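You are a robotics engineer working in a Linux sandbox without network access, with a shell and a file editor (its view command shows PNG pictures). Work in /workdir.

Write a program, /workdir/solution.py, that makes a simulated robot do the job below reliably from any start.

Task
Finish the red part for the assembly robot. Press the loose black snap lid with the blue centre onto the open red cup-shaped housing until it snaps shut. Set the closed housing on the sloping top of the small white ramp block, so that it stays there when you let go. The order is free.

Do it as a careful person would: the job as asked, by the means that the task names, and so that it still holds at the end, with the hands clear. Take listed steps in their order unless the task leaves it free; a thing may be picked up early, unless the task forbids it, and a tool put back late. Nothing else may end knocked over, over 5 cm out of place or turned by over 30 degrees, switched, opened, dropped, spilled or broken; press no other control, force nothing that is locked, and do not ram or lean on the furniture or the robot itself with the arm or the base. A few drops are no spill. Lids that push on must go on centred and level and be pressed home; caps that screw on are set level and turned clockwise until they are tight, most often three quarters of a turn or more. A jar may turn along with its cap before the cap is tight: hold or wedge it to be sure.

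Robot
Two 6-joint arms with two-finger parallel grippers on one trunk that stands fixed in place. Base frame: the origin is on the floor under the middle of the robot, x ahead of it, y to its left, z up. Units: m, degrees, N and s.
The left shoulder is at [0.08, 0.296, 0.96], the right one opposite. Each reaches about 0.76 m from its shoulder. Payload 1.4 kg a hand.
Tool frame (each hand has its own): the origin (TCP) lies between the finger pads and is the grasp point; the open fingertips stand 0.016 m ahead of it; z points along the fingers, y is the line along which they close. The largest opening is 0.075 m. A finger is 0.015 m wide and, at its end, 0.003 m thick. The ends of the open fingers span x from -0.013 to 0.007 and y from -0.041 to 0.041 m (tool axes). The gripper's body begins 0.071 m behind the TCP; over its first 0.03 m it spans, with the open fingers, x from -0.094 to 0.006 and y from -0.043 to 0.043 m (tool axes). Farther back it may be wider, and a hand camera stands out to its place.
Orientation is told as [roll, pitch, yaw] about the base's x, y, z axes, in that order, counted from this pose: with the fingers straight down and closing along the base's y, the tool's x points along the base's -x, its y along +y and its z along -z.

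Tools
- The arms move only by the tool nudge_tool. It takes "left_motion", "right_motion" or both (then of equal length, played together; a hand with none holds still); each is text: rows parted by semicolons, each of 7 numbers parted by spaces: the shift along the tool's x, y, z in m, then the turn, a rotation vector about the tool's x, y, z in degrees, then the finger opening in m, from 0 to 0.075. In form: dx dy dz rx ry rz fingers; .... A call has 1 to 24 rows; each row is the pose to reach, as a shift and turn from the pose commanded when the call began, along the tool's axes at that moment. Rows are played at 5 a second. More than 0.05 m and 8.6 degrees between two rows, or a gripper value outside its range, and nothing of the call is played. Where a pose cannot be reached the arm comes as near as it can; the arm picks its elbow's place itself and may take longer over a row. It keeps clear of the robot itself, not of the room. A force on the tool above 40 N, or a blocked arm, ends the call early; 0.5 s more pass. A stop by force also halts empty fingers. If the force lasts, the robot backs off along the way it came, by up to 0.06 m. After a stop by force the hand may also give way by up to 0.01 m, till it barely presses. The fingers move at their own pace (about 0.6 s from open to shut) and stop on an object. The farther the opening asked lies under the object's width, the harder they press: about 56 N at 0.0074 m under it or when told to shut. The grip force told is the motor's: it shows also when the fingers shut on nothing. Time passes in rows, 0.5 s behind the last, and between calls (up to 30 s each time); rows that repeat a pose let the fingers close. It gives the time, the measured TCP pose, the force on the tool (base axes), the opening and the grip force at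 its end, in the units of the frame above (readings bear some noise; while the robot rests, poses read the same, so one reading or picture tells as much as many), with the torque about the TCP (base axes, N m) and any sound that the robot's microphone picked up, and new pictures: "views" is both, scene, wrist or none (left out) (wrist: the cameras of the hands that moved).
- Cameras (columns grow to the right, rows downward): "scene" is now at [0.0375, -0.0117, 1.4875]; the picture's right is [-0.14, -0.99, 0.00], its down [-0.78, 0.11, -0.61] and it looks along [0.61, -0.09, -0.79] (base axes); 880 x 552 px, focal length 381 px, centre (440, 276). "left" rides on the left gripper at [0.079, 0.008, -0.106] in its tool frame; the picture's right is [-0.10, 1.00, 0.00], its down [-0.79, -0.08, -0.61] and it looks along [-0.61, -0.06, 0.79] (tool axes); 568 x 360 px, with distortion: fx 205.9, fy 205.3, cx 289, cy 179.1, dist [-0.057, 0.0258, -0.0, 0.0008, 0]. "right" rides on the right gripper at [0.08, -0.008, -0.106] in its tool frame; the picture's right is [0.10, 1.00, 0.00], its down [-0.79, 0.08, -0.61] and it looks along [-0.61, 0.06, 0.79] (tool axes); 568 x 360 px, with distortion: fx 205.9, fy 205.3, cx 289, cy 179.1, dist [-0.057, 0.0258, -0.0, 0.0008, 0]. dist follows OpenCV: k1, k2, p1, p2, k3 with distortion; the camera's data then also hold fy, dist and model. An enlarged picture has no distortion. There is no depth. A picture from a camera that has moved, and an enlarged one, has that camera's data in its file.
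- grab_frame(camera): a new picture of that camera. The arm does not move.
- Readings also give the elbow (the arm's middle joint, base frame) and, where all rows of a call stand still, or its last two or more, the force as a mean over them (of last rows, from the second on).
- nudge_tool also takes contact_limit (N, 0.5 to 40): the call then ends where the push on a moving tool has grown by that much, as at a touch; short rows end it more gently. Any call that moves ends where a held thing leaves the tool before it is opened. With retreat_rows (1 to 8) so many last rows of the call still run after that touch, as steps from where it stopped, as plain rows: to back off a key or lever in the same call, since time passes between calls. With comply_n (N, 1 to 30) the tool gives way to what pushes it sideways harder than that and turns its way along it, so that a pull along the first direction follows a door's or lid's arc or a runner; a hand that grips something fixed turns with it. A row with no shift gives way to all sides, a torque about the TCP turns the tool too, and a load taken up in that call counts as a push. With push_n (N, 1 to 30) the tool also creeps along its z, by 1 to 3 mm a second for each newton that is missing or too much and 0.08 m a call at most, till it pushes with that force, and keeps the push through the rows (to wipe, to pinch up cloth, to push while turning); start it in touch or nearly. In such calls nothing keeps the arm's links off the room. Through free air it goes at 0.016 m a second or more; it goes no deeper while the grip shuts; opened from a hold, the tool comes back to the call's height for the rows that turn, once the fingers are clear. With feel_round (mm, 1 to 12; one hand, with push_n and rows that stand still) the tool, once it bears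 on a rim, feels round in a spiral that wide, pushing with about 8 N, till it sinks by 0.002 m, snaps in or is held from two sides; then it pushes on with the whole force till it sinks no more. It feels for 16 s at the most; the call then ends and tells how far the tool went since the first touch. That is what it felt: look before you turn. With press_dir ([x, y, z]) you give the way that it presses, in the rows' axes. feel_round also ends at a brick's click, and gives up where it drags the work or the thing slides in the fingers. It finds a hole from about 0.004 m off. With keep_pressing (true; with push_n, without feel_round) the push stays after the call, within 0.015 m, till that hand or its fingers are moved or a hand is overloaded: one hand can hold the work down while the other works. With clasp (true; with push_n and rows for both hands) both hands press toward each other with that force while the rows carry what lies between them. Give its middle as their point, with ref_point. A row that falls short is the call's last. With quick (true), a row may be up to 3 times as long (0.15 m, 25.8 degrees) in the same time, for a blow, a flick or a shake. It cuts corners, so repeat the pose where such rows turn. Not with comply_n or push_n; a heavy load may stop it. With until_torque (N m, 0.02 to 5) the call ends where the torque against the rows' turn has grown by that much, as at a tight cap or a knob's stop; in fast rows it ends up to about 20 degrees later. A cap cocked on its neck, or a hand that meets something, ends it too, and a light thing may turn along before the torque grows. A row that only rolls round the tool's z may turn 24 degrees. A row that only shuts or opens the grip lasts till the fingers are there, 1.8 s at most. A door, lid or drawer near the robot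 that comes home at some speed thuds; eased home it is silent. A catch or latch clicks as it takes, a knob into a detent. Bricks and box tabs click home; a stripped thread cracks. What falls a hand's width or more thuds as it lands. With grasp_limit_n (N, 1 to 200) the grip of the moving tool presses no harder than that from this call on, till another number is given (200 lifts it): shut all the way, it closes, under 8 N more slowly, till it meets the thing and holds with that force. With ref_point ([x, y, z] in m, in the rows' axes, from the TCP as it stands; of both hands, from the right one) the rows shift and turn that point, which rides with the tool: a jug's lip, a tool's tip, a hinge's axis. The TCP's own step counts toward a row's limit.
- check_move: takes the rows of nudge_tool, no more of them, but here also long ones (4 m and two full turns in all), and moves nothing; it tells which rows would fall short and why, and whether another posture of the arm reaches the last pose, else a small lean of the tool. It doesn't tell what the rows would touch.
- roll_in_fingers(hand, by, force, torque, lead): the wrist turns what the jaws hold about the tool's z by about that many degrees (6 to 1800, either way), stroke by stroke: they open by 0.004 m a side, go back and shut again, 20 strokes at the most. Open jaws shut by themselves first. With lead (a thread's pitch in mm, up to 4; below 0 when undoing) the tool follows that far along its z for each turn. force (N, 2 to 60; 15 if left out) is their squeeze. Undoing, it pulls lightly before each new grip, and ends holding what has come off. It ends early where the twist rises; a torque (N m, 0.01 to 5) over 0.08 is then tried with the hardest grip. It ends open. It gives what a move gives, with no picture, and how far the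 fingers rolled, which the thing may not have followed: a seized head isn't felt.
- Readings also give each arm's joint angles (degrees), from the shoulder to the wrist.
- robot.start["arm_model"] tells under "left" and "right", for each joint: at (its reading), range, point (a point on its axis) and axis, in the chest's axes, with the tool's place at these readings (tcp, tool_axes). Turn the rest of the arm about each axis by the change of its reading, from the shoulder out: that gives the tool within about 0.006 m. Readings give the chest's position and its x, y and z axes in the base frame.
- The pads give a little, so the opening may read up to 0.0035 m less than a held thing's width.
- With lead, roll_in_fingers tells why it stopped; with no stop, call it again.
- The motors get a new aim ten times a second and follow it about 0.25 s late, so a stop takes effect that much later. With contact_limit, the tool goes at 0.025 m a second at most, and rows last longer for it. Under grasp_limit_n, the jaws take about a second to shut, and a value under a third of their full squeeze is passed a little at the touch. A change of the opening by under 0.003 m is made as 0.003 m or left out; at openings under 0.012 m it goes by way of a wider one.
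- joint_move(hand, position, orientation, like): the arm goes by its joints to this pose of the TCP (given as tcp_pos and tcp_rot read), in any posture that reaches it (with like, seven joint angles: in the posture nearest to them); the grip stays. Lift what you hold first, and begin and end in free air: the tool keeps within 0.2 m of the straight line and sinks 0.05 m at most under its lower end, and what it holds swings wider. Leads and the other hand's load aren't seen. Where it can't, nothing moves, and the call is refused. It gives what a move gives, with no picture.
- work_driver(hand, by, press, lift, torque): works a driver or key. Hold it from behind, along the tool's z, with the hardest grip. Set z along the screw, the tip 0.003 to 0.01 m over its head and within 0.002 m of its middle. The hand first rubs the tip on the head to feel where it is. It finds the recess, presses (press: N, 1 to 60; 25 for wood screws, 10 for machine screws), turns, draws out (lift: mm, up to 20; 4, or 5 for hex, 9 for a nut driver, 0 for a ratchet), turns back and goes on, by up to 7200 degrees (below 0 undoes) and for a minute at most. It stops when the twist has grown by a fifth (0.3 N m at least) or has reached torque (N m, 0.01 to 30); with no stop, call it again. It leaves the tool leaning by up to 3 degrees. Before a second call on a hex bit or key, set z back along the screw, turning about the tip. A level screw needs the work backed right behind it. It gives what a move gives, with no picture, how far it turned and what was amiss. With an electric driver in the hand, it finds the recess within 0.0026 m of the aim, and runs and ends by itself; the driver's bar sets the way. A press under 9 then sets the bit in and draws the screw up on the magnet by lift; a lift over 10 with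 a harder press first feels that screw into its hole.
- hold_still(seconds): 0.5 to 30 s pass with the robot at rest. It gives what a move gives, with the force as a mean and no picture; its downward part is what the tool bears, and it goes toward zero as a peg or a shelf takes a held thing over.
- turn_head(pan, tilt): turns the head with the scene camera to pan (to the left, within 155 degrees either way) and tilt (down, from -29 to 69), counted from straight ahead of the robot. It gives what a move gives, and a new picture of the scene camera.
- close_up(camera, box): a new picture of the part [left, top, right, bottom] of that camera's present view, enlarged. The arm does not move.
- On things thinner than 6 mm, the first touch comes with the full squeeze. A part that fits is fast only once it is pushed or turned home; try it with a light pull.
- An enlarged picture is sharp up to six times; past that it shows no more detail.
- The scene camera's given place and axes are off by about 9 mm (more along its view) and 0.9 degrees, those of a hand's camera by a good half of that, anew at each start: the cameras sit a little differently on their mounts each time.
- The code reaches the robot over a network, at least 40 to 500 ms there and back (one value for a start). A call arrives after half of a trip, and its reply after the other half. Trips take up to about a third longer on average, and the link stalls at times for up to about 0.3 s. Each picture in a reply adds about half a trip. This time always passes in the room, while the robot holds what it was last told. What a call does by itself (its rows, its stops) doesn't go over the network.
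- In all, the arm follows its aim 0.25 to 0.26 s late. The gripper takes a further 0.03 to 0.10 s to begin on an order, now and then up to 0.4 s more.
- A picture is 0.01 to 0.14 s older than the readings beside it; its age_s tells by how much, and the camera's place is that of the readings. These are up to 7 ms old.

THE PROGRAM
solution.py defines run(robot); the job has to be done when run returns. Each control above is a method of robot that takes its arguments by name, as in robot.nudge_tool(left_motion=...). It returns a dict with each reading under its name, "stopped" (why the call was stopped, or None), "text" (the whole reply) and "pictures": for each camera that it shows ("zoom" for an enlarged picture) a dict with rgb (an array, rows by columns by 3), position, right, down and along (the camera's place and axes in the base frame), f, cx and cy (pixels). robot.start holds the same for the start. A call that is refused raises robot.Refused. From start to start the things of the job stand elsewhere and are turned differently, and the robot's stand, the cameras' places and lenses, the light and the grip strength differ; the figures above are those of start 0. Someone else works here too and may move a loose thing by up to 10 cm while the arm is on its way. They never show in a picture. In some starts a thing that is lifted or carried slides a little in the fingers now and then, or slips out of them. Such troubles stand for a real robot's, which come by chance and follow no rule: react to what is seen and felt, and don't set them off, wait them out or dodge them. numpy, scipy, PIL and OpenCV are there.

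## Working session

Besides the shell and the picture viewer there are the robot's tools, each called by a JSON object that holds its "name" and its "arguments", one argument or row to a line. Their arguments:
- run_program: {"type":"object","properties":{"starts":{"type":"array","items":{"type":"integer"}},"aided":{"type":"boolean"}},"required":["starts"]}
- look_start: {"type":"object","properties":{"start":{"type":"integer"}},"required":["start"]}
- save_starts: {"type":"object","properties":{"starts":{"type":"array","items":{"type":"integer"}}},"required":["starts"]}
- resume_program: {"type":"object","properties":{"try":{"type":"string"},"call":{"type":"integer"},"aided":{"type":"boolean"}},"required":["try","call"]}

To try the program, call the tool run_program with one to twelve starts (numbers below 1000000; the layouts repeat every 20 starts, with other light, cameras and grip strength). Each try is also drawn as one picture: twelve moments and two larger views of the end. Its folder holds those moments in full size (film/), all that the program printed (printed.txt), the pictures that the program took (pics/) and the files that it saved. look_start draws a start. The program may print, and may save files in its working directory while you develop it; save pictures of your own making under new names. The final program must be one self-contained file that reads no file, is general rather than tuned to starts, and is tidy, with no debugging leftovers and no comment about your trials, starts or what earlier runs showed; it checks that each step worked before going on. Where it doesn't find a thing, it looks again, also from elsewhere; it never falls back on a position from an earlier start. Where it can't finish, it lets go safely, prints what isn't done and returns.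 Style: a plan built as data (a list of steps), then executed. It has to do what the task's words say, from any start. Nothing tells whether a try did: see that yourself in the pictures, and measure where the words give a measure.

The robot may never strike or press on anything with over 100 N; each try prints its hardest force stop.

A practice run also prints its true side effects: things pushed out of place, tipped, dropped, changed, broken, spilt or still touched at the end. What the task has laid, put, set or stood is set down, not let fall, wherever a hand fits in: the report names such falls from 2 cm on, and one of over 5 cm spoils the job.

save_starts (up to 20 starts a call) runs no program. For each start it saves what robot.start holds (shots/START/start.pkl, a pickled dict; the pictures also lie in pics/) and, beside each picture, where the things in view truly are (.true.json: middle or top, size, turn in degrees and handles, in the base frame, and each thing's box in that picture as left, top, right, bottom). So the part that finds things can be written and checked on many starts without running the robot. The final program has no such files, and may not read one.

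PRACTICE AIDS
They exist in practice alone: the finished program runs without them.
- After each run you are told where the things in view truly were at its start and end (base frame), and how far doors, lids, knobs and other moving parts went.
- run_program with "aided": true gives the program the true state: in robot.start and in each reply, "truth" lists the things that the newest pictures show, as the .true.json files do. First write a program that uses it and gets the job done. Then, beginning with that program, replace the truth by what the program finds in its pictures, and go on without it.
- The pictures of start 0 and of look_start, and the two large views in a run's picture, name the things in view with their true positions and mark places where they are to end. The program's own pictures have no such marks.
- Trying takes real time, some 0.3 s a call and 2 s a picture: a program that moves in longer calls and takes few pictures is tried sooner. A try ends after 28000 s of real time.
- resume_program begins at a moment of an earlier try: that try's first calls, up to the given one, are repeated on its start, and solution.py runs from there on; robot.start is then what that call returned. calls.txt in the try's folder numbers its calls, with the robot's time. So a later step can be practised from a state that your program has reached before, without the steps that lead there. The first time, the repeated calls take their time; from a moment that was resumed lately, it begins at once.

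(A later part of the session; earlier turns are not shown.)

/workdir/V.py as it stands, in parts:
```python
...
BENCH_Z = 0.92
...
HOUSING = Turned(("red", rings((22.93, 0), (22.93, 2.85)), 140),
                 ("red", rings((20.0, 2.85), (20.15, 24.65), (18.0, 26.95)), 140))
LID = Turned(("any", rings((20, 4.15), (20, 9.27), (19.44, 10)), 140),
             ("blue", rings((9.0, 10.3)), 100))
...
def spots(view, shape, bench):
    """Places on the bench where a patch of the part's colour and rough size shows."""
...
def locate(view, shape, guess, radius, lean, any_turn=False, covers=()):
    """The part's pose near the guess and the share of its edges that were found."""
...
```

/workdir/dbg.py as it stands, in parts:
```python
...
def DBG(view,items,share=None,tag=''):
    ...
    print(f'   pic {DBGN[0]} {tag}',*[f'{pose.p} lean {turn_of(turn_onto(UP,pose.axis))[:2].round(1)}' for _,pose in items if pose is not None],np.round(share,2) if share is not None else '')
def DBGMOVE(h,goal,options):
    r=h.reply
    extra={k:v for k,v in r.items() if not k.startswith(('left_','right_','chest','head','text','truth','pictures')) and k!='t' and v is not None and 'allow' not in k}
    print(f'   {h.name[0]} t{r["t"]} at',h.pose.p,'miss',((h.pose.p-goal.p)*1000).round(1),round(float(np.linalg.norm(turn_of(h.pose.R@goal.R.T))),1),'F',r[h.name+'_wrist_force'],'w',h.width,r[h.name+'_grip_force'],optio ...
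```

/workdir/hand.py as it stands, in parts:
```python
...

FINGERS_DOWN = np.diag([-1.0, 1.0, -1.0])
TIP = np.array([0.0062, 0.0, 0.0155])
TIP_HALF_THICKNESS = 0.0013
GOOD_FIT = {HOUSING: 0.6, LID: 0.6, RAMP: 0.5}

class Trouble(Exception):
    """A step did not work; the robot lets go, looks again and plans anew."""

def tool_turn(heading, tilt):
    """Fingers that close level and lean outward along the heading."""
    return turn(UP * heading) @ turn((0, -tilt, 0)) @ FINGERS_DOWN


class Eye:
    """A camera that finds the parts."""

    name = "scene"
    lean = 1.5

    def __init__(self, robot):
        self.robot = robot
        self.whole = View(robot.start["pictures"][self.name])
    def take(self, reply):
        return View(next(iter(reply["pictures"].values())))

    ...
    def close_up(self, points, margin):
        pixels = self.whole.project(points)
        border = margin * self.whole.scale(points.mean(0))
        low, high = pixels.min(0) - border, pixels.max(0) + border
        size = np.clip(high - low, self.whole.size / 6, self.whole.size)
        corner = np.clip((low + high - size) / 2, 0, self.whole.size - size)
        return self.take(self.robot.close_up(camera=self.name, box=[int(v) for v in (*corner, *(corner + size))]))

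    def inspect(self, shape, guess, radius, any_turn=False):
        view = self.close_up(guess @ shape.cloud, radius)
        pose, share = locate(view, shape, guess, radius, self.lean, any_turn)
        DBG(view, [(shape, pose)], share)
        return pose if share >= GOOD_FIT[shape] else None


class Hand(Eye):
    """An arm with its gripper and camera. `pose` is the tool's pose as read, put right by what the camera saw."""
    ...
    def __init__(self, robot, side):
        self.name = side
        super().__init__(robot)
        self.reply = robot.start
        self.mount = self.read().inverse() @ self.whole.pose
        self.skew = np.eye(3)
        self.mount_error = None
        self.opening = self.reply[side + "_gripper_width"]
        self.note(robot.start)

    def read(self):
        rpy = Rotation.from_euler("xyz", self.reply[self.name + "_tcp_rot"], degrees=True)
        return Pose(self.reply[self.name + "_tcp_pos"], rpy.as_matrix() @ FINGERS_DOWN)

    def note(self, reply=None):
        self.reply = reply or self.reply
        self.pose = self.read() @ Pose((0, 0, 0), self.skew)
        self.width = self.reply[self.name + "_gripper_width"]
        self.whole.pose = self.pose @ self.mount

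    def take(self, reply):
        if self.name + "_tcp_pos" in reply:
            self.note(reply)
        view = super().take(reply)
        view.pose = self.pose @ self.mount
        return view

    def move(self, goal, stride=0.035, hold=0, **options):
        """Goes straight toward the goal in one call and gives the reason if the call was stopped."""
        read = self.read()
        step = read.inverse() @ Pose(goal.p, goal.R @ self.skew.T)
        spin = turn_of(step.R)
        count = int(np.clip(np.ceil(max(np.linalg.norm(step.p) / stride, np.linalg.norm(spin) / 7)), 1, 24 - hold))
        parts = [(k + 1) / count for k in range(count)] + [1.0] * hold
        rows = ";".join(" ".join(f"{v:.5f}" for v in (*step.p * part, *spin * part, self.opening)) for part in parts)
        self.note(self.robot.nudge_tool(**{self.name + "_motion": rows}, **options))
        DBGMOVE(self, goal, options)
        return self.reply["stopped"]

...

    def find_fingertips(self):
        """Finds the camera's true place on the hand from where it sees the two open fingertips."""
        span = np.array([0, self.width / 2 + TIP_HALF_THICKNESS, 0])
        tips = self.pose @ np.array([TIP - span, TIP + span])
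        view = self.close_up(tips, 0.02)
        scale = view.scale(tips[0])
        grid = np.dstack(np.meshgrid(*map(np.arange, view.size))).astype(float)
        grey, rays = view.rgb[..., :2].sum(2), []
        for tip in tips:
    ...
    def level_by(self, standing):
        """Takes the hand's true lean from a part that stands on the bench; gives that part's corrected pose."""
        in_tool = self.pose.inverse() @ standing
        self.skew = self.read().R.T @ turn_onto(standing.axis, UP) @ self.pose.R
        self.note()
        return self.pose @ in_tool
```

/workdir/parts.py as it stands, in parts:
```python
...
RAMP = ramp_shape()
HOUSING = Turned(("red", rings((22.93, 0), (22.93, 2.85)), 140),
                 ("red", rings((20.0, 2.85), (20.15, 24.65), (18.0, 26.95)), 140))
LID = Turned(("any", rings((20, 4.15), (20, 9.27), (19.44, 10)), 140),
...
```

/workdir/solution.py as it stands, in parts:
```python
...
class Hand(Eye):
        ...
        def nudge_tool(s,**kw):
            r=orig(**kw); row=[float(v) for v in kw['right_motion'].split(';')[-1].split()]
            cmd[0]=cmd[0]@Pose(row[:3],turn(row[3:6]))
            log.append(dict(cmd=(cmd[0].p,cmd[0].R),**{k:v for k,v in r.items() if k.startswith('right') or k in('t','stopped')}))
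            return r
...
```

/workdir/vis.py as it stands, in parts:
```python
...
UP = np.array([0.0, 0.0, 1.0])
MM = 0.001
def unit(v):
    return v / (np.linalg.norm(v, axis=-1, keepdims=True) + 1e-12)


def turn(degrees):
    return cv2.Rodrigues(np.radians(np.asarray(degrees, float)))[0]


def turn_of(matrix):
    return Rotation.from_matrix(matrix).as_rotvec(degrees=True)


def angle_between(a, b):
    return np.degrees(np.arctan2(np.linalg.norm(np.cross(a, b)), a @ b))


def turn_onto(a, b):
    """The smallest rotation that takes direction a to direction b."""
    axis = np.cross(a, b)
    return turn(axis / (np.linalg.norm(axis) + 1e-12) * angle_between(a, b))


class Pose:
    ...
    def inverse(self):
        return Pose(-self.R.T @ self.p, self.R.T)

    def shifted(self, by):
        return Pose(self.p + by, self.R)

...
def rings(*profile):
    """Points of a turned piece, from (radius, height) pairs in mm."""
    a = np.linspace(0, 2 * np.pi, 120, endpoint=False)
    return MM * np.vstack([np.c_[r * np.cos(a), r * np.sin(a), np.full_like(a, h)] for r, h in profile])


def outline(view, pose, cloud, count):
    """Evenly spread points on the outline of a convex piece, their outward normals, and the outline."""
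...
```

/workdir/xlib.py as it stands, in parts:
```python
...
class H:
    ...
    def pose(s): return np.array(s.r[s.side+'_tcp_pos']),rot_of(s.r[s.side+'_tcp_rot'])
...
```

View /workdir/view/a.png

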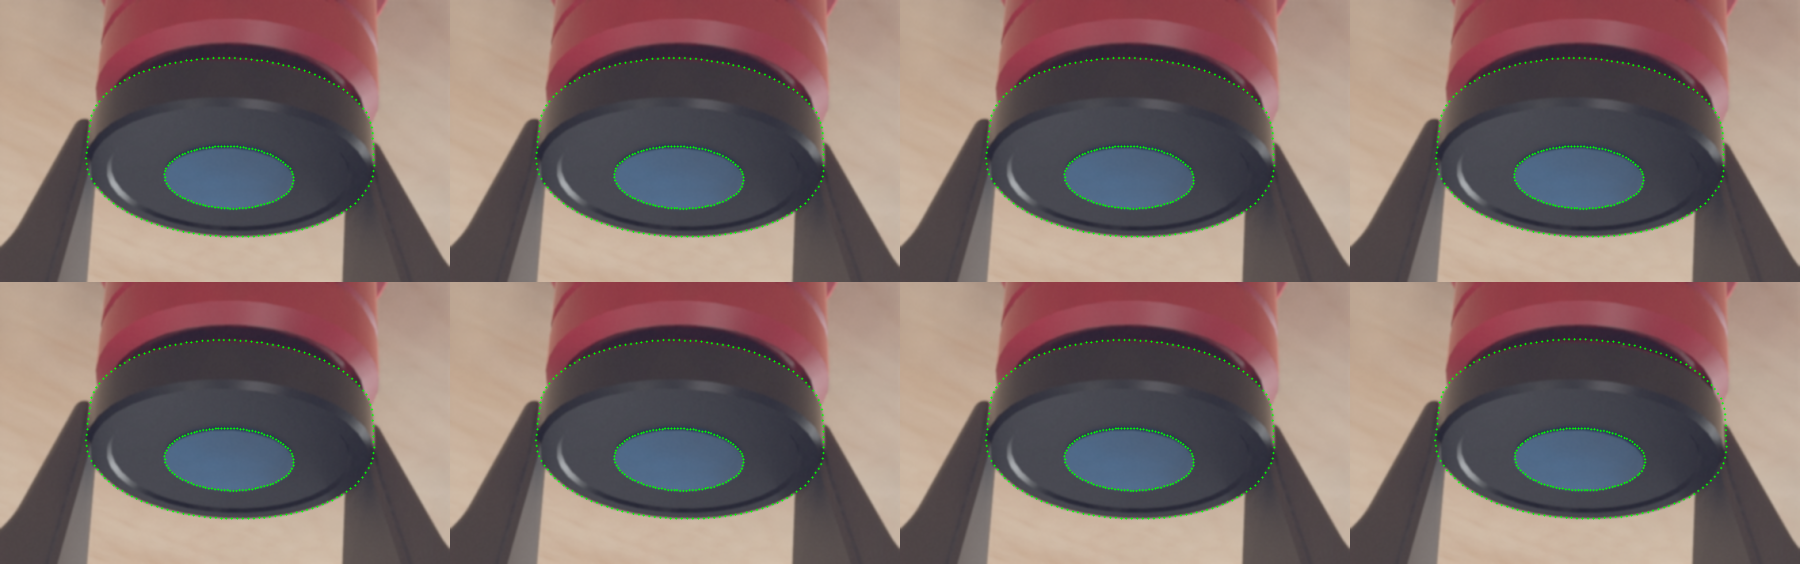

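```bash
cd /workdir
cat > arm.py <<'E'


# ---------------------------------------------------------------- the arms

FINGERS_DOWN = np.diag([-1.0, 1.0, -1.0])
JOINTS = [0, 1, 3, 4, 5, 6]
STIFFNESS = np.radians([80, 80, 80, 40, 10, 10])          # N m for a degree of lag
FRICTION = np.array([0.15, 0.8, 0.55, 0.4, 0.22, 0.33])   # degrees by which a moving joint lags
STRAIGHT_ELBOW = 15.0


def tool_turn(heading, tilt):
    """Fingers that close level and lean outward along the heading."""
    return turn(UP * heading) @ turn((0, -tilt, 0)) @ FINGERS_DOWN


class Arm:
    """The kinematics of an arm, from the robot's own description of it."""

    def __init__(self, start, side):
        model = start["arm_model"][side]
        self.zero, self.limits, points, self.axes = (np.array(model[key], float)[JOINTS]
                                                     for key in ("at", "range", "point", "axis"))
        self.limits[2, 0] = max(self.limits[2, 0], STRAIGHT_ELBOW)
        self.axes = unit(self.axes)
        self.points = points + start["chest position"]
        self.tool = Pose(np.add(model["tcp"], start["chest position"]),
                         Rotation.from_matrix(np.transpose(model["tool_axes"])).as_matrix())

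    def state(self, joints):
        """The tool's pose, and how it shifts (m) and turns (rad) for a radian of each joint."""
        link, points, axes = Pose((0, 0, 0)), [], []
        for point, axis, angle in zip(self.points, self.axes, joints - self.zero):
            points.append(link @ point)
            axes.append(link.R @ axis)
            R = turn(axis * angle)
            link = link @ Pose(point - R @ point, R)
        tool = link @ self.tool
        return tool, np.hstack([np.cross(axes, tool.p - np.array(points)), axes]).T

    def solve(self, goal, joints):
        """The joint angles for a pose of the tool, or None where it is out of reach."""
        for _ in range(30):
            tool, rates = self.state(joints)
            miss = np.r_[goal.p - tool.p, np.radians(turn_of(goal.R @ tool.R.T))]
            if np.linalg.norm(miss) < 5e-5:
                return joints
            step = np.degrees(np.linalg.solve(rates.T @ rates + 1e-5 * np.eye(6), rates.T @ miss))
            joints = np.clip(joints + step / max(1, np.abs(step).max() / 20), *self.limits.T)
        return None

    def heading(self, point):
        x, y, _ = point - self.points[0]
        return np.degrees(np.arctan2(y, x))
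E
python3 - <<'E'
s=open('hand.py').read()
s=s.replace('FINGERS_DOWN = np.diag([-1.0, 1.0, -1.0])\n','')
a=s.index('def tool_turn'); b=s.index('class Eye')
s=s[:a]+s[b:]
s=s.replace('''        self.reply = robot.start
        self.mount =''','''        self.arm = Arm(robot.start, side)
        self.lag = np.zeros(6)
        self.reply = robot.start
        self.mount =''')
s=s.replace('''        self.whole.pose = self.pose @ self.mount
''','''        self.joints = np.array(self.reply[self.name + "_joint angles"])[JOINTS]
        self.whole.pose = self.pose @ self.mount
''')
a=s.index('    def move('); b=s.index('    def find_fingertips')
s=s[:a]+'''    def drive(self, change, stride=0.035, hold=0, loaded=False):
        """Shifts the motors' aim by these angles in one call, and keeps track of how far each joint lags."""
        before, aim = self.joints, self.joints + self.lag
        step = self.arm.state(aim)[0].inverse() @ self.arm.state(aim + change)[0]
        spin = turn_of(step.R)
        count = int(np.clip(np.ceil(max(np.linalg.norm(step.p) / stride, np.linalg.norm(spin) / 7)), 1, 24 - hold))
        parts = [(k + 1) / count for k in range(count)] + [1.0] * hold
        rows = ";".join(" ".join(f"{v:.5f}" for v in (*step.p * part, *spin * part, self.opening)) for part in parts)
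        self.note(self.robot.nudge_tool(**{self.name + "_motion": rows}))
        self.lag = aim + change - self.joints
        DBGMOVE(self, change)
        if self.reply["stopped"]:
            self.lag = np.zeros(6)
            raise Trouble(f"the {self.name} hand was stopped: {self.reply['stopped']}")
        if not loaded:
            moved = self.joints - before
            self.lag += 0.5 * (np.abs(moved) > 0.35) * (np.sign(moved) * FRICTION - self.lag)

    def advance(self, angles, stride=0.035):
        """Turns the joints by these angles, allowing for their friction; the others are left at ease."""
        way = np.sign(angles)
        self.drive(angles + way * np.maximum(FRICTION, way * self.lag) - self.lag, stride)

    def go(self, goal, within=0.006, tries=2, stride=0.035):
        """Moves straight through free air."""
        for _ in range(tries):
            step = self.read().inverse() @ Pose(goal.p, goal.R @ self.skew.T)
            joints = self.arm.solve(self.arm.state(self.joints)[0] @ step, self.joints)
            if joints is None:
                raise Trouble(f"the {self.name} hand cannot reach its goal")
            angles = joints - self.joints
            self.advance(angles * (np.abs(angles) > 0.15), stride)
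            DBGMISS(self, goal.p)
            if np.linalg.norm(goal.p - self.pose.p) < within:
                return

    def creep(self, point, shift, least):
        """Shifts a point of the hand finely, by one joint for each direction: base, shoulder and wrist."""
        rates = self.arm.state(self.joints)[1][:, FINE_JOINTS]
        rates = rates[:3] + np.cross(rates[3:].T, point - self.pose.p).T
        turns = np.linalg.solve(rates, shift)
        angles = np.zeros(6)
        angles[FINE_JOINTS] = np.degrees(turns) * (np.abs(turns) * np.linalg.norm(rates, axis=0) > least)
        goal = self.pose.p + shift
        if angles.any():
            self.advance(angles, stride=0.008)
            DBGMISS(self, goal)
        return angles.any()

    def lean_on(self, point, force):
        """Changes the push of the hand at that point by this force, and leaves its pose as it is."""
        wrench = np.r_[force, np.cross(point - self.pose.p, force)]
        self.drive(self.arm.state(self.joints)[1].T @ wrench / STIFFNESS, stride=0.01, hold=1, loaded=True)

    def set_fingers(self, opening):
        self.opening = opening
        self.drive(np.zeros(6), hold=2)

'''+s[b:]
s=s.replace("GOOD_FIT =","FINE_JOINTS = [0, 1, 3]\nGOOD_FIT =")
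open('hand.py','w').write(s)
s=open('dbg.py').read()
a=s.index('def DBGMOVE')
s=s[:a]+'''def DBGMOVE(h,change):
    r=h.reply
    extra={k:v for k,v in r.items() if not k.startswith(('left_','right_','chest','head','text','truth','pictures')) and k!='t' and v is not None and 'allow' not in k}
    print(f'   {h.name[0]} t{r["t"]} at',(h.pose.p*1000).round(1),'q',h.joints,'lag',h.lag.round(2),'F',r.get(h.name+'_mean force',r[h.name+'_wrist_force']),'w',h.width,r[h.name+'_grip_force'],extra or '')
def DBGMISS(h,p):
    a=np.radians(h.joints[0]); d=(h.pose.p-p)*1000
    print('      miss r,t,z',np.round([d[0]*np.cos(a)+d[1]*np.sin(a),-d[0]*np.sin(a)+d[1]*np.cos(a),d[2]],1))
'''
open('dbg.py','w').write(s)
E
cat > exp.py <<'E'
def TRUTH(h):
    t=h.robot.grab_frame(camera='scene').get('truth') or []
    if isinstance(t,dict): t=t.get('things',t)
    d={x['name']:x for x in t}
    print('TRUTH',{k:(d[k]['centre'],d[k]['tilt']) for k in ('snap lid','flanged housing') if k in d})
def run(robot):
    rng=np.random.default_rng()
    eye=Eye(robot); eye.whole=eye.take(robot.turn_head(pan=0,tilt=50))
    lid=eye.inspect(LID,spots(eye.whole,LID,BENCH_Z)[0],.02); hs=eye.inspect(HOUSING,spots(eye.whole,HOUSING,BENCH_Z)[0],.02)
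    h=Hand(robot,'right')
    head=h.arm.heading
    tilt=28
    h.go(Pose([.38,-.3,1.03],tool_turn(0,tilt)))
    R=tool_turn(head(lid.p),tilt)
    at=lambda p,z: Pose(p+UP*z-R@TIP,R)
    h.go(at(lid.p,.055))
    h.find_fingertips()
    lid=h.level_by(h.inspect(LID,lid,.03))
    h.opening=.056
    h.go(at(lid.p,.02),within=.002)
    lid=h.level_by(h.inspect(LID,lid,.01))
    for k in range(6):
        if not h.creep(h.pose@TIP,lid.p+UP*.0035-h.pose@TIP,np.array([.7,1.5,1])*MM): break
    h.set_fingers(0)
    lid=h.inspect(LID,lid,.01); print('tip vs lid',(h.pose@TIP-lid.p)*1000)
    held=h.pose.inverse()@lid
    h.go(h.pose.shifted(UP*.035))
    h.go(Pose(hs.p+UP*.042-tool_turn(head(hs.p),tilt)@held.p,tool_turn(head(hs.p),tilt)))
    a=rng.uniform(0,2*np.pi); off=np.array([np.cos(a),np.sin(a),0])*rng.uniform(0,.0001); print('OFFSET',off*1000)
    def look():
        nonlocal hs,held,lid
        view=h.close_up(np.vstack([hs@HOUSING.cloud,h.pose@held@LID.cloud]),.004)
        lid,s1=locate(view,LID,h.pose@held,.004,6); held=h.pose.inverse()@lid
        hs,s2=locate(view,HOUSING,hs,.006,6,covers=[outline(view,lid,LID.cloud,8)[2]])
        DBG(view,[(LID,lid),(HOUSING,hs)],(s1,s2))
        d=turn((0,0,-h.joints[0]))@(hs.R.T@(lid.p-hs.p))*1000
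        print('LOOK lid-housing r,t,z',d.round(2),round(angle_between(lid.axis,hs.axis),1),'held',held.p*1000)
    for z in (.036,.032):
        hs=h.level_by(h.inspect(HOUSING,hs,.025))
        look()
        R=turn_onto(lid.axis,UP)@h.pose.R
        h.go(Pose(hs.p+off+UP*z-R@held.p,R),within=.003,stride=.01)
    for k in range(10):
        look()
        if not h.creep(lid.p,hs@(off+UP*.030)-lid.p,np.array([.4,2.5,.6])*MM): break
    TRUTH(h)
    for k in range(4):
        z=h.pose.p[2]
        h.advance(np.array([0,np.degrees(max(lid.p[2]-hs.p[2]-.023,.002)/.49),0,0,0,0]),stride=.004)
        look()
        if z-h.pose.p[2]<.0005 and k: break
    TRUTH(h)
    f=0
    for k in range(7):
        h.lean_on(lid.p,-UP*4); f+=4; print('FORCE',f)
        look()
        if 'click' in h.reply['text'] or lid.p[2]-hs.p[2]<.0232: break
    TRUTH(h)
    h.lean_on(lid.p,UP*f)
    h.drive(-h.lag)
    look()
    h.set_fingers(.056)
    look(); TRUTH(h)
    h.go(h.pose.shifted(UP*.02))
    held=h.pose.inverse()@lid
    look()
E
cat > mk.sh <<'E'
cat vis.py parts.py arm.py hand.py dbg.py exp.py > solution.py
cat vis.py parts.py arm.py > V.py
E
sh mk.sh
```

```text
(no output)
```

{"name": "run_program", "arguments": {
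  "starts": [24,44],
  "aided": true
}}

```text
start 24: the program ran to its end; ended at 57 s after 70 calls; force stops 0; side effects: none; picture: runs/011_start24/film.png
truly, at the start (base frame, m): flanged housing middle [0.476, -0.007, 0.932], turned -179.0 degrees; steep ramp block middle [0.489, 0.139, 0.938], turned -36.0 degrees; card box middle [0.645, 0.338, 0.95], turned 21.0 degrees; bench scale tare button middle [0.594, -0.624, 0.939], slid to -0.0 (shut 0.0, open 0.002); snap lid middle [0.5, -0.174, 0.925], turned 0.0 degrees
truly, at the end (base frame, m): flanged housing middle [0.477, -0.007, 0.932], turned -180.0 degrees; steep ramp block middle [0.489, 0.139, 0.938], turned -36.0 degrees; snap lid middle [0.477, -0.007, 0.947], turned 19.0 degrees; card box middle [0.645, 0.338, 0.95], turned 21.0 degrees; workpiece middle [0.665, -0.344, 0.936], turned 120.0 degrees; blue kit tray middle [0.665, -0.369, 0.926], turned 0.0 degrees; workpiece middle [0.715, -0.344, 0.936], turned -160.0 degrees
truly, parts that move: bench scale tare button slides from 0 (shut) to 2 (open) mm: -0 at the start, -0 to -0 on the way, -0 at the end; feed belt key slides from 0 (shut) to 3 (open) mm: -0 at the start, -0 to -0 on the way, -0 at the end; place key slides from 0 (shut) to 3 (open) mm: -0 at the start, -0 to -0 on the way, -0 at the end
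4.6 46.6 44.6 65.9 90.3 -1.2] lag [0.   6.98 3.83 0.92 0.09 0.14] F [-1.3, -0.5, 18.4] w 0.0382 54.1 
FORCE 16
   pic 25  [ 0.4808 -0.0116  0.9381] lean [-0.9  1.1] [ 0.4824 -0.0092  0.9114] lean [-0.5  0.7] [0.79 0.95]
LOOK lid-housing r,t,z [-3.12 -1.1  26.68] 0.5 held [ 8.5476  0.3969 17.3942]
   r t45.8 at [482.6 -10.4 953.3] q [34.6 46.6 45.6 64.8 90.2 -1.1] lag [0.   8.38 3.69 2.32 0.16 0.05] F [-1.6, -0.4, 21.7] w 0.0382 53.8 {'heard': 'snap'}
FORCE 20
   pic 26  [ 0.4821 -0.0104  0.9341] lean [0.2 0. ] [ 0.4828 -0.0096  0.9109] lean [-0.5  0.8] [0.89 0.97]
LOOK lid-housing r,t,z [-1.48 -0.2  23.2 ] 1.0 held [ 8.3616  0.4032 17.3096]
   r t47.5 at [481.4 -11.  950.9] q [34.6 46.6 46.2 64.7 90.2 -1.1] lag [0.   9.79 3.95 2.73 0.14 0.06] F [-4.3, -2.0, 23.7] w 0.0382 54.1 
FORCE 24
   pic 27  [ 0.4808 -0.0111  0.9317] lean [-0.   0.3] [ 0.4814 -0.0104  0.9085] lean [-0.8  1.2] [0.87 0.96]
LOOK lid-housing r,t,z [-1.45 -0.2  23.15] 1.2 held [ 8.3498  0.3983 17.3365]
TRUTH {'snap lid': ([0.477, -0.007, 0.947], 0), 'flanged housing': ([0.477, -0.007, 0.932], 0)}
   r t51.2 at [483.5  -9.9 957.1] q [34.5 46.7 44.7 65.3 90.1 -1.1] lag [0.1  1.27 0.32 0.38 0.37 0.01] F [3.9, 3.9, 4.2] w 0.0382 54.1 
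   r t52.2 at [483.1 -10.  957.4] q [34.6 46.7 44.6 65.4 90.1 -1.1] lag [-0.1  0.   0.1 -0.1  0.   0. ] F [-5.4, -3.5, -3.1] w 0.0382 53.5 
   pic 28  [ 0.4827 -0.0099  0.9382] lean [ 0.4 -0.2] [ 0.4836 -0.009   0.9146] lean [-0.5  0.5] [0.89 0.96]
LOOK lid-housing r,t,z [-1.55 -0.28 23.52] 1.2 held [ 8.3461  0.4061 17.3458]
   r t54.0 at [483.5 -10.3 957.9] q [34.5 46.6 44.7 65.3 90.  -1.1] lag [0.  0.1 0.  0.  0.1 0. ] F [4.0, 2.94, 0.98] w 0.0562 0.1 
   pic 29  [ 0.4828 -0.0103  0.9384] lean [ 0.8 -0.4] [ 0.484  -0.0092  0.9147] lean [-0.3  0.3] [0.95 0.95]
LOOK lid-housing r,t,z [-1.75 -0.3  23.64] 1.3 held [ 8.7641  0.4346 17.4676]
TRUTH {'snap lid': ([0.477, -0.007, 0.947], 0), 'flanged housing': ([0.477, -0.007, 0.932], 0)}
   r t55.6 at [483.5 -10.3 984.3] q [34.5 48.6 35.  72.3 90.  -1.1] lag [ 0.    1.5  -0.46  0.31  0.    0.  ] F [-4.1, -2.1, -1.2] w 0.0562 0.0 
      miss r,t,z [0.  0.  6.4]
   r t56.5 at [483.  -10.2 972.2] q [34.5 49.7 35.5 72.  90.  -1.1] lag [ 0.    0.51  0.59 -0.39  0.    0.  ] F [-7.6, -5.6, -3.1] w 0.0562 0.0 
      miss r,t,z [-0.4  0.4 -5.7]
   pic 30  [ 0.4825 -0.0097  0.9377] lean [ 0.7 -0.2] [ 0.4835 -0.0086  0.9142] lean [0.2 0.3] [0.99 0.98]
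LOOK lid-housing r,t,z [-1.49 -0.22 23.53] 0.8 held [14.313   0.817  31.3879]

start 44: the program crashed; ended at 46 s after 61 calls; force stops 0; side effects: housing red/cap is still touched; picture: runs/011_start44/film.png
truly, at the start (base frame, m): flanged housing middle [0.476, -0.007, 0.932], turned -179.0 degrees; steep ramp block middle [0.489, 0.139, 0.938], turned -36.0 degrees; card box middle [0.645, 0.338, 0.95], turned 21.0 degrees; bench scale tare button middle [0.594, -0.624, 0.939], slid to -0.0 (shut 0.0, open 0.002); snap lid middle [0.5, -0.174, 0.925], turned 0.0 degrees
truly, at the end (base frame, m): flanged housing middle [0.48, -0.004, 0.933], turned -179.0 degrees; steep ramp block middle [0.489, 0.139, 0.938], turned -36.0 degrees; snap lid middle [0.48, -0.004, 0.947], turned 20.0 degrees; card box middle [0.645, 0.338, 0.95], turned 21.0 degrees; workpiece middle [0.665, -0.344, 0.936], turned 120.0 degrees; blue kit tray middle [0.665, -0.369, 0.926], turned 0.0 degrees; workpiece middle [0.715, -0.344, 0.936], turned -160.0 degrees
truly, parts that move: bench scale tare button slides from 0 (shut) to 2 (open) mm: -0 at the start, -0 to -0 on the way, -0 at the end; feed belt key slides from 0 (shut) to 3 (open) mm: -0 at the start, -0 to -0 on the way, -0 at the end; place key slides from 0 (shut) to 3 (open) mm: -0 at the start, -0 to -0 on the way, -0 at the end
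0384 53.8 
FORCE 12
   pic 24  [ 0.4816 -0.0094  0.9364] lean [-0.8  0.6] [ 0.4825 -0.0086  0.9122] lean [-0.7  0.7] [0.94 0.99]
LOOK lid-housing r,t,z [-1.57 -0.26 24.19] 0.1 held [ 7.3187  0.1568 17.9367]
   r t40.5 at [481.4 -10.5 954.1] q [34.4 46.5 45.6 65.1 88.9 -3.2] lag [ 0.1   6.93  1.93  2.33 -0.03  0.11] F [-10.1, -5.2, 15.6] w 0.0384 53.8 {'heard': 'snap'}
FORCE 16
   pic 25  [ 0.4821 -0.0099  0.9347] lean [-0.8  0.6] [ 0.4829 -0.0092  0.9113] lean [-0.9  0.8] [0.91 0.98]
LOOK lid-housing r,t,z [-1.5  -0.26 23.42] 0.3 held [ 7.2679  0.1566 17.9933]
   r t42.0 at [481.2 -10.5 953.4] q [34.4 46.7 45.3 65.3 88.8 -3.2] lag [0.1  8.14 3.1  2.43 0.09 0.12] F [-7.8, -3.9, 18.9] w 0.0384 54.5 
FORCE 20
   pic 26  [ 0.4818 -0.0099  0.9341] lean [-0.6  0.6] [ 0.4826 -0.0092  0.9106] lean [-0.8  0.8] [0.92 0.98]
LOOK lid-housing r,t,z [-1.56 -0.27 23.44] 0.3 held [ 7.2716  0.151  17.9447]
   r t43.6 at [479.6 -10.2 950.1] q [34.6 46.9 45.6 65.4 88.9 -3.2] lag [-0.1   9.35  3.66  2.64  0.02  0.12] F [-2.6, -2.2, 25.5] w 0.0384 54.2 
FORCE 24
   pic 27  [ 0.4801 -0.0097  0.9308] lean [-0.9  0.9] [ 0.4807 -0.0092  0.9074] lean [-1.2  1.3] [0.93 0.98]
LOOK lid-housing r,t,z [-1.52 -0.24 23.36] 0.5 held [ 7.2567  0.1525 17.9274]
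   r t45.5 at [483.7  -7.2 956.9] q [34.5 46.7 44.9 64.7 88.7 -3.1] lag [ 0.   10.96  5.21  3.63  0.24  0.02] F [0.8, 0.6, 1.1] w 0.0384 53.8 {'stopped': 'stopped in row 3 (right hand): the arm was blocked; the commanded pose is now the measured one', 'stops so far': 1, 'stopped in row 3 (right hand)': 'the arm was blocked; the commanded pose is now the measured one'}
Traceback (most recent call last):
  File "solution.py", line 676, in run
    h.lean_on(lid.p,-UP*4); f+=4; print('FORCE',f)
    ~~~~~~~~~^^^^^^^^^^^^^
  File "solution.py", line 554, in lean_on
    self.drive(self.arm.state(self.joints)[1].T @ wrench / STIFFNESS, stride=0.01, hold=1, loaded=True)
    ~~~~~~~~~~^^^^^^^^^^^^^^^^^^^^^^^^^^^^^^^^^^^^^^^^^^^^^^^^^^^^^^^^^^^^^^^^^^^^^^^^^^^^^^^^^^^^^^^^^
  File "solution.py", line 515, in drive
    raise Trouble(f"the {self.name} hand was stopped: {self.reply['stopped']}")
<run_path>.Trouble: the right hand was stopped: stopped in row 3 (right hand): the arm was blocked; the commanded pose is now the measured one
```

```bash
cd /workdir
grep -v "   pic" runs/011_start24/printed.txt | cut -c1-190 | head -75; echo; grep -v "   pic" runs/011_start44/printed.txt | cut -c1-190 | sed -n '/OFFSET/,$p' | head -50
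```

```text
   r t4.1 at [ 380.6 -298.2 1031.6] q [ 0.1 -5.1 99.5 57.2 89.6  0.2] lag [ 0.07 -0.71  0.82 -0.29  0.23  0.13] F [4.5, 0.3, 4.0] w 0.075 0.0 
      miss r,t,z [0.6 1.8 1.6]
   r t6.0 at [ 512.  -166.7  995.7] q [16.6 28.4 67.3 55.8 90.6 -0.2] lag [ 0.2   1.16 -1.13  0.23 -0.34 -0.11] F [-9.9, -3.2, -5.1] w 0.075 0.0 
      miss r,t,z [ 0.8 -1.8  1. ]
   tips [-4.6  8.1  5.7] [ 0.4 -0.   0.2]
   r t7.9 at [ 501.4 -176.6  948.6] q [15.6 27.  79.3 47.5 89.8 -0.8] lag [-0.05 -0.93  0.46 -0.81 -0.   -0.53] F [7.5, 1.9, 1.2] w 0.056 0.0 
      miss r,t,z [-2.2 -0.3 -2.7]
   r t8.8 at [ 502.8 -175.9  949.2] q [15.7 26.9 79.5 47.  89.9 -1.1] lag [-0.1  -0.99 -0.2  -0.53  0.31 -0.35] F [1.2, -0.1, -1.5] w 0.056 0.0 
      miss r,t,z [-0.6 -0.  -2.1]
   r t10.6 at [ 504.5 -175.5  934.1] q [15.7 28.9 79.5 46.3 89.9 -1.1] lag [ 0.    0.67  0.   -0.1   0.    0.  ] F [-4.5, -1.7, -0.3] w 0.056 0.1 
      miss r,t,z [ 1.2  0.3 -1.1]
   r t12.1 at [ 504.6 -175.5  934.2] q [15.6 28.9 79.5 46.3 89.7 -1.1] lag [ 0.1   0.73  0.   -0.25  0.2   0.  ] F [-1.44, -0.23, 1.13] w 0.0382 54.0 
tip vs lid [ 0.4646 -0.3549  3.2869]
   r t13.5 at [ 503.8 -175.5  969.1] q [15.7 29.  71.4 54.7 89.7 -1.1] lag [-0.1  -0.1  -0.22 -0.11  0.    0.  ] F [-4.0, -1.7, -2.6] w 0.0382 54.1 
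      miss r,t,z [-0.8  0.2 -0.1]
   r t15.4 at [486.7   3.7 978.6] q [35.6 47.3 39.4 66.6 90.6  0.2] lag [-0.18  0.07  0.39 -0.3   0.02  0.04] F [-7.5, -6.5, -3.6] w 0.0382 54.4 
      miss r,t,z [ 0.2  3.  -2. ]
OFFSET [-0.0617  0.0221  0.    ]
LOOK lid-housing r,t,z [10.9   9.13 45.05] 2.0 held [ 8.46    0.4255 17.5758]
   r t17.3 at [483.5 -10.7 963.5] q [34.7 45.2 46.2 64.1 90.8 -0.8] lag [-0.17 -0.61 -1.22  0.89 -0.2  -0.33] F [9.5, 7.9, 1.5] w 0.0382 54.4 
      miss r,t,z [-0.6 -1.  -6.1]
   r t18.3 at [483.5 -10.  969.5] q [34.6 45.6 44.  65.8 90.4 -0.9] lag [ 0.1   0.56  0.05 -0.23 -0.02  0.1 ] F [-9.0, -6.2, -4.3] w 0.0382 53.8 
      miss r,t,z [-0.2 -0.4 -0.1]
LOOK lid-housing r,t,z [ 0.06 -0.5  35.79] 0.5 held [ 8.4815  0.4159 17.5267]
   r t20.0 at [483.8 -10.1 966.2] q [34.6 45.8 44.4 65.4 90.4 -1. ] lag [ 0.    1.02 -0.4   0.4   0.    0.1 ] F [-1.7, -0.7, -0.4] w 0.0382 54.3 
      miss r,t,z [ 0.2 -0.9  0.5]
LOOK lid-housing r,t,z [ 0.34 -0.67 32.28] 0.5 held [ 8.5143  0.3988 17.5338]
   r t21.4 at [483.7  -9.7 966.9] q [34.6 45.6 44.6 65.3 90.4 -1. ] lag [ 0.23  0.2  -0.2   0.1   0.    0.  ] F [1.6, 0.2, -1.1] w 0.0382 54.1 
      miss r,t,z [ 0.5 -0.3  3. ]
LOOK lid-housing r,t,z [ 0.39 -0.7  32.46] 0.5 held [ 8.5195  0.4153 17.51  ]
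   r t23.0 at [482.7  -8.6 966.4] q [34.8 45.6 44.7 65.3 90.5 -1.1] lag [ 0.12  0.   -0.1   0.   -0.1   0.1 ] F [-2.8, -2.7, -2.2] w 0.0382 53.9 
      miss r,t,z [0.2 0.7 2. ]
LOOK lid-housing r,t,z [ 0.26 -0.79 32.11] 0.5 held [ 8.5162  0.4267 17.5332]
   r t24.2 at [483.   -8.9 966.7] q [34.8 45.6 44.7 65.3 90.4 -1.1] lag [0.24 0.   0.   0.   0.1  0.  ] F [1.4, 1.2, -0.3] w 0.0382 55.0 
      miss r,t,z [ 0.4 -1.3  2.4]
LOOK lid-housing r,t,z [ 0.2  -0.79 32.19] 0.5 held [ 8.5294  0.4127 17.5161]
   r t25.5 at [482.3  -8.1 966.8] q [34.9 45.6 44.7 65.2 90.4 -1. ] lag [ 0.24  0.    0.    0.1   0.   -0.1 ] F [5.2, 2.4, 1.3] w 0.0382 54.1 
      miss r,t,z [0.1 0.2 2.3]
LOOK lid-housing r,t,z [ 0.04 -0.43 32.32] 0.6 held [ 8.5732  0.4008 17.4488]
   r t26.7 at [481.5  -7.2 966.7] q [35.  45.6 44.6 65.3 90.4 -1. ] lag [ 0.19  0.    0.1  -0.1   0.    0.  ] F [-2.4, -1.9, -3.3] w 0.0382 54.2 
      miss r,t,z [-0.1  0.7  2.2]
LOOK lid-housing r,t,z [-0.09  0.82 32.23] 0.6 held [ 8.5129  0.4262 17.5383]
   r t28.0 at [482.5  -8.6 968.3] q [34.8 45.7 44.2 65.6 90.4 -1.1] lag [-0.03 -0.1   0.4  -0.3   0.    0.1 ] F [-2.9, -1.7, -2.7] w 0.0382 54.5 
      miss r,t,z [-0.  -1.   3.8]
LOOK lid-housing r,t,z [-0.05  0.76 33.72] 0.4 held [ 8.5256  0.4119 17.4955]
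   r t29.4 at [482.1 -10.  966.7] q [34.7 45.7 44.4 65.7 90.4 -1.1] lag [-0.13  1.24 -0.2  -0.1   0.    0.  ] F [2.7, 2.2, 2.9] w 0.0382 53.4 
      miss r,t,z [-1.1 -0.2  2.1]
LOOK lid-housing r,t,z [-1.22  0.4  32.5 ] 0.4 held [ 8.4973  0.4193 17.5418]
   r t30.7 at [483.1 -10.1 964.4] q [34.7 45.9 44.5 65.5 90.4 -1.1] lag [ 0.    1.36 -0.1  -0.48  0.    0.  ] F [0.0, -0.1, 2.1] w 0.0382 54.4 
      miss r,t,z [-0.4 -0.3  0.2]
LOOK lid-housing r,t,z [-0.74 -0.12 30.83] 0.4 held [ 8.5923  0.4094 17.4088]
   r t32.1 at [483.5 -10.2 965.4] q [34.6 45.9 44.3 65.6 90.5 -1.1] lag [ 0.1   0.    0.2  -0.74 -0.1   0.  ] F [-4.8, -2.9, -2.6] w 0.0382 53.8 
      miss r,t,z [-0.4 -0.5  1.8]
LOOK lid-housing r,t,z [-0.39 -0.75 31.31] 0.5 held [ 8.5337  0.4004 17.4919]
   r t33.4 at [481.5 -11.1 964. ] q [34.7 45.7 44.9 65.7 90.4 -1.1] lag [ 0.14  0.2  -0.6  -0.1   0.1   0.  ] F [-2.7, -0.2, -2.9] w 0.0382 54.1 
      miss r,t,z [-2.5 -0.4 -0.1]
TRUTH {'snap lid': ([0.476, -0.008, 0.954], 2), 'flanged housing': ([0.476, -0.007, 0.932], 0)}
   r t35.4 at [481.4 -11.6 960.9] q [34.6 46.  45.  65.6 90.5 -1.1] lag [ 0.1   1.47 -0.1   0.1  -0.1   0.  ] F [1.3, 0.8, 1.7] w 0.0382 53.7 
LOOK lid-housing r,t,z [-3.12 -1.03 27.14] 0.6 held [ 8.5409  0.403  17.4025]
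   r t37.0 at [482.2 -11.4 960.4] q [34.6 46.2 44.8 65.7 90.3 -1.1] lag [ 0.    1.76  0.2  -0.1   0.2   0.  ] F [-7.5, -4.4, -1.0] w 0.0382 54.7 
LOOK lid-housing r,t,z [-3.18 -1.1  27.04] 0.5 held [ 8.5551  0.3395 17.3775]
TRUTH {'snap lid': ([0.476, -0.008, 0.951], 2), 'flanged housing': ([0.476, -0.007, 0.933], 0)}
   r t39.1 at [481.8 -11.5 959.6] q [34.6 46.4 44.7 65.8 90.3 -1.1] lag [0.   2.96 1.16 0.11 0.17 0.01] F [-5.0, -2.3, 4.1] w 0.0382 53.9 
FORCE 4
LOOK lid-housing r,t,z [-3.06 -1.06 26.72] 0.6 held [ 8.5274  0.3587 17.4154]
   r t40.8 at [481.7 -11.7 958.7] q [34.5 46.4 44.8 65.8 90.2 -1.1] lag [0.1  4.37 1.92 0.42 0.24 0.02] F [-0.4, -0.5, 9.5] w 0.0382 53.2 
FORCE 8
LOOK lid-housing r,t,z [-3.25 -1.12 26.8 ] 0.7 held [ 8.592   0.3507 17.3143]
   r t42.5 at [481.8 -11.6 958.2] q [34.5 46.5 44.6 65.9 90.2 -1.2] lag [0.1  5.67 2.97 0.62 0.21 0.13] F [-4.0, -1.2, 12.9] w 0.0382 53.5 
FORCE 12
LOOK lid-housing r,t,z [-3.05 -1.07 26.6 ] 0.6 held [ 8.5557  0.3928 17.387 ]
   r t44.1 at [481.5 -11.5 957.5] q [34.6 46.6 44.6 65.9 90.3 -1.2] lag [0.   6.98 3.83 0.92 0.09 0.14] F [-1.3, -0.5, 18.4] w 0.0382 54.1 
FORCE 16
LOOK lid-housing r,t,z [-3.12 -1.1  26.68] 0.5 held [ 8.5476  0.3969 17.3942]
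   r t45.8 at [482.6 -10.4 953.3] q [34.6 46.6 45.6 64.8 90.2 -1.1] lag [0.   8.38 3.69 2.32 0.16 0.05] F [-1.6, -0.4, 21.7] w 0.0382 53.8 {'heard': 'snap'}

OFFSET [0.0184 0.0689 0.    ]
LOOK lid-housing r,t,z [-8.24 26.82 48.38] 3.0 held [ 7.1391  0.1857 18.2154]
   r t18.0 at [482.8 -10.3 971. ] q [34.2 46.8 41.4 68.  88.7 -2.8] lag [ 0.04  1.38 -1.39  0.68  0.08 -0.23] F [-6.8, -4.8, -3.6] w 0.0384 54.0 
      miss r,t,z [-1.1 -0.6  1.1]
LOOK lid-housing r,t,z [ 0.77 -0.62 36.97] 0.1 held [ 7.2234  0.171  18.1335]
   r t19.4 at [481.9 -11.9 963.8] q [34.2 45.8 44.8 65.8 88.8 -2.8] lag [ 0.   -0.72 -0.03 -0.12 -0.1   0.  ] F [5.9, 4.1, 1.5] w 0.0384 53.8 
      miss r,t,z [-0.9 -1.5 -2.2]
LOOK lid-housing r,t,z [-1.33 -1.77 29.29] 0.1 held [ 7.4617  0.1462 17.7917]
   r t20.6 at [483.4  -9.4 964.3] q [34.3 45.8 44.9 65.1 88.8 -2.9] lag [ 0.25  0.   -0.1  -0.01  0.    0.1 ] F [4.5, 3.2, 1.6] w 0.0384 54.0 
      miss r,t,z [ 1.3 -0.6 -0.2]
LOOK lid-housing r,t,z [ 1.76 -1.6  29.72] 0.4 held [ 7.4522  0.1483 17.8182]
   r t21.8 at [479.6 -10.4 962.7] q [34.5 45.8 44.9 66.  88.8 -2.9] lag [ 0.24  0.    0.   -0.12  0.    0.  ] F [2.7, 1.3, 0.6] w 0.0384 54.1 
      miss r,t,z [-2.  -0.3 -1.9]
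LOOK lid-housing r,t,z [-2.75 -1.5  28.69] 0.1 held [ 7.5386  0.1502 17.71  ]
   r t22.9 at [481.   -7.6 963.1] q [34.7 45.9 44.9 65.3 88.8 -2.9] lag [ 0.21 -0.1   0.   -0.32  0.    0.  ] F [-3.6, -3.0, -3.0] w 0.0384 54.0 
      miss r,t,z [-0.1 -0.  -0.9]
LOOK lid-housing r,t,z [ 0.25  0.53 28.98] 0.4 held [ 7.4333  0.1549 17.8515]
   r t24.4 at [482.3  -9.5 963. ] q [34.4 45.9 44.8 65.4 88.8 -3. ] lag [ 0.1  0.   0.1 -0.1  0.   0.1] F [-10.2, -6.4, -4.9] w 0.0384 53.6 
      miss r,t,z [ 0.2 -1.8 -1.1]
LOOK lid-housing r,t,z [ 0.3   0.46 29.49] 0.4 held [ 7.5279  0.1385 17.7159]
   r t25.5 at [483.1 -10.5 963.5] q [34.3 45.9 44.8 65.4 88.8 -3. ] lag [-0.1  0.   0.   0.   0.   0. ] F [-3.1, -2.4, -2.5] w 0.0384 54.1 
      miss r,t,z [ 0.3 -0.9 -0. ]
LOOK lid-housing r,t,z [ 0.37 -0.64 29.6 ] 0.4 held [ 7.4972  0.136  17.7294]
   r t26.8 at [482.4  -9.4 965.1] q [34.4 45.8 44.6 65.5 88.8 -3. ] lag [ 0.13  0.1   0.2  -0.1   0.    0.  ] F [5.7, 4.2, 2.5] w 0.0384 53.9 
      miss r,t,z [0.4 0.6 1.2]
LOOK lid-housing r,t,z [ 0.62 -0.64 30.76] 0.5 held [ 7.4041  0.1487 17.8935]
   r t27.9 at [482.   -9.3 966.5] q [34.5 45.9 44.1 66.  88.8 -3. ] lag [ 0.13 -0.1   0.5  -0.5   0.    0.  ] F [-5.1, -2.4, -3.3] w 0.0384 53.9 
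      miss r,t,z [ 0.3 -0.4  2.2]
LOOK lid-housing r,t,z [ 0.54 -0.63 32.1 ] 0.4 held [ 7.3396  0.1691 17.9643]
   r t29.1 at [481.6  -8.7 966.5] q [34.5 45.9 44.  66.  88.9 -3. ] lag [ 0.23  0.    0.1   0.   -0.1   0.  ] F [-4.9, -3.6, -2.8] w 0.0384 54.1 
      miss r,t,z [0.5 0.  2.1]
LOOK lid-housing r,t,z [ 0.49 -0.6  32.33] 0.5 held [ 7.3298  0.1598 17.9722]
   r t30.2 at [482.2  -7.3 965.8] q [34.6 45.9 44.3 65.5 88.8 -3.1] lag [ 0.2  0.  -0.3  0.5  0.1  0.1] F [-3.3, -2.8, -2.5] w 0.0384 54.0 
      miss r,t,z [1.7 0.2 1.6]
LOOK lid-housing r,t,z [ 1.64 -0.05 31.67] 0.6 held [ 7.3396  0.1701 17.9609]
   r t31.4 at [479.9  -9.5 964.2] q [34.6 45.8 44.6 66.  88.8 -3.1] lag [ 0.    0.1  -0.3   0.25  0.    0.  ] F [5.1, 4.6, 2.5] w 0.0384 53.8 
      miss r,t,z [-1.6 -0.6  0.1]
TRUTH {'snap lid': ([0.476, -0.007, 0.954], 1), 'flanged housing': ([0.476, -0.007, 0.932], 0)}
   r t33.0 at [480.9  -9.8 958.9] q [34.5 46.7 44.1 66.2 88.8 -3.1] lag [ 0.1   0.91  0.5  -0.2   0.    0.  ] F [3.6, 1.9, 3.5] w 0.0384 54.0 
LOOK lid-housing r,t,z [-1.53 -0.28 25.01] 0.5 held [ 7.3031  0.1497 17.9628]
   r t34.1 at [481.   -9.5 958.4] q [34.5 46.8 44.1 66.2 88.9 -3.1] lag [ 0.    0.99  0.    0.   -0.1   0.  ] F [-4.9, -3.4, -0.1] w 0.0384 53.7 
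LOOK lid-housing r,t,z [-1.54 -0.25 24.93] 0.7 held [ 7.3323  0.1564 17.9137]
TRUTH {'snap lid': ([0.477, -0.006, 0.948], 2), 'flanged housing': ([0.477, -0.007, 0.932], 0)}
   r t35.9 at [480.9  -9.4 957.6] q [34.5 47.2 43.6 66.6 88.9 -3.1] lag [ 0.    2.    1.36 -0.09 -0.08  0.  ] F [-0.2, -0.1, 7.3] w 0.0384 54.1 
FORCE 4
LOOK lid-housing r,t,z [-1.68 -0.28 24.92] 0.5 held [ 7.3029  0.1432 17.9532]
   r t37.4 at [480.8  -9.4 956.4] q [34.6 46.8 44.5 65.9 89.  -3.1] lag [-0.1   3.81  1.31  0.91 -0.16  0.01] F [-5.8, -4.5, 8.3] w 0.0384 54.3 
FORCE 8
LOOK lid-housing r,t,z [-1.66 -0.27 24.48] 0.2 held [ 7.3042  0.1411 17.947 ]
   r t38.9 at [480.9 -10.  955.8] q [34.5 46.4 45.4 65.3 88.9 -3.2] lag [ 0.    5.62  1.27  1.82 -0.05  0.11] F [1.1, 0.3, 15.1] w 0.0384 53.8 
```

```bash
cd /workdir
python3 - <<'E'
s=open('parts.py').read()
s=s.replace('rings((22.93, 0), (22.93, 2.85))','rings((22.6, 0), (22.6, 2.8))').replace('rings((20.0, 2.85), (20.15, 24.65), (18.0, 26.95))','rings((19.72, 2.8), (19.87, 24.3), (17.75, 26.57))')
open('parts.py','w').write(s)
E
cp exp.py exp_lid.py
cat > exp.py <<'E'
def run(robot):
    rng=np.random.default_rng()
    eye=Eye(robot); eye.whole=eye.take(robot.turn_head(pan=0,tilt=50))
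    hs=eye.inspect(HOUSING,spots(eye.whole,HOUSING,BENCH_Z)[0],.02)
    h=Hand(robot,'right')
    tilt=28
    h.go(Pose([.38,-.3,1.03],tool_turn(0,tilt)))
    R=tool_turn(h.arm.heading(hs.p),tilt)
    at=lambda p,z: Pose(p+UP*z-R@TIP,R)
    h.go(at(hs.p,.08))
    h.find_fingertips()
    hs=h.level_by(h.inspect(HOUSING,hs,.03))
    h.go(at(hs.p,.05))
    def path(changes):
        aim=h.joints+h.lag; inv=h.arm.state(aim)[0].inverse(); rows=[]
        for c in changes:
            s=inv@h.arm.state(aim+c)[0]; rows.append(' '.join(f'{v:.5f}' for v in (*s.p,*turn_of(s.R),h.opening)))
        h.note(robot.nudge_tool(right_motion=';'.join(rows))); h.lag=aim+changes[-1]-h.joints
    def where():
        nonlocal hs
        hs=h.inspect(HOUSING,hs,.006)
        return turn((0,0,-35))@(h.pose@TIP-hs.p)*1000
    S14=np.array([.9,0,0,1.6,0,0]); ALL=np.array([.9,-3,-2,2,0,0]); 
    variants={'A':(S14,[1,1,0]),'B':(S14,[1,1,.66,.33,0]),'C':(S14,[1,1,-.7,-.7,.45,.45,-.25,-.25,0]),'D':(np.array([.9,-3,0,1.6,0,0]),[1,1,.75,.5,.25,0]),'E':(ALL,[1,1,.75,.5,.25,0])}
    for name,(S,prof) in variants.items():
        h.go(at(hs.p,.05)); h.drive(-h.lag)
        total=np.zeros(2); out=[]
        for k in range(11):
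            want=rng.uniform(-2,2,2); d=want-total; total=want
            dq=np.array([np.degrees(d[1]*MM/.51),0,0,np.degrees(-d[0]*MM/.235),0,0])
            path([dq+S*p for p in prof])
            w=where(); out.append(np.r_[w[:2]-want,w[2],h.lag[:4]])
        out=np.array(out); print('VAR',name); print(out.round(2)); print('STD',name,out[1:].std(0).round(2))
E
sh mk.sh
```

```text
(no output)
```

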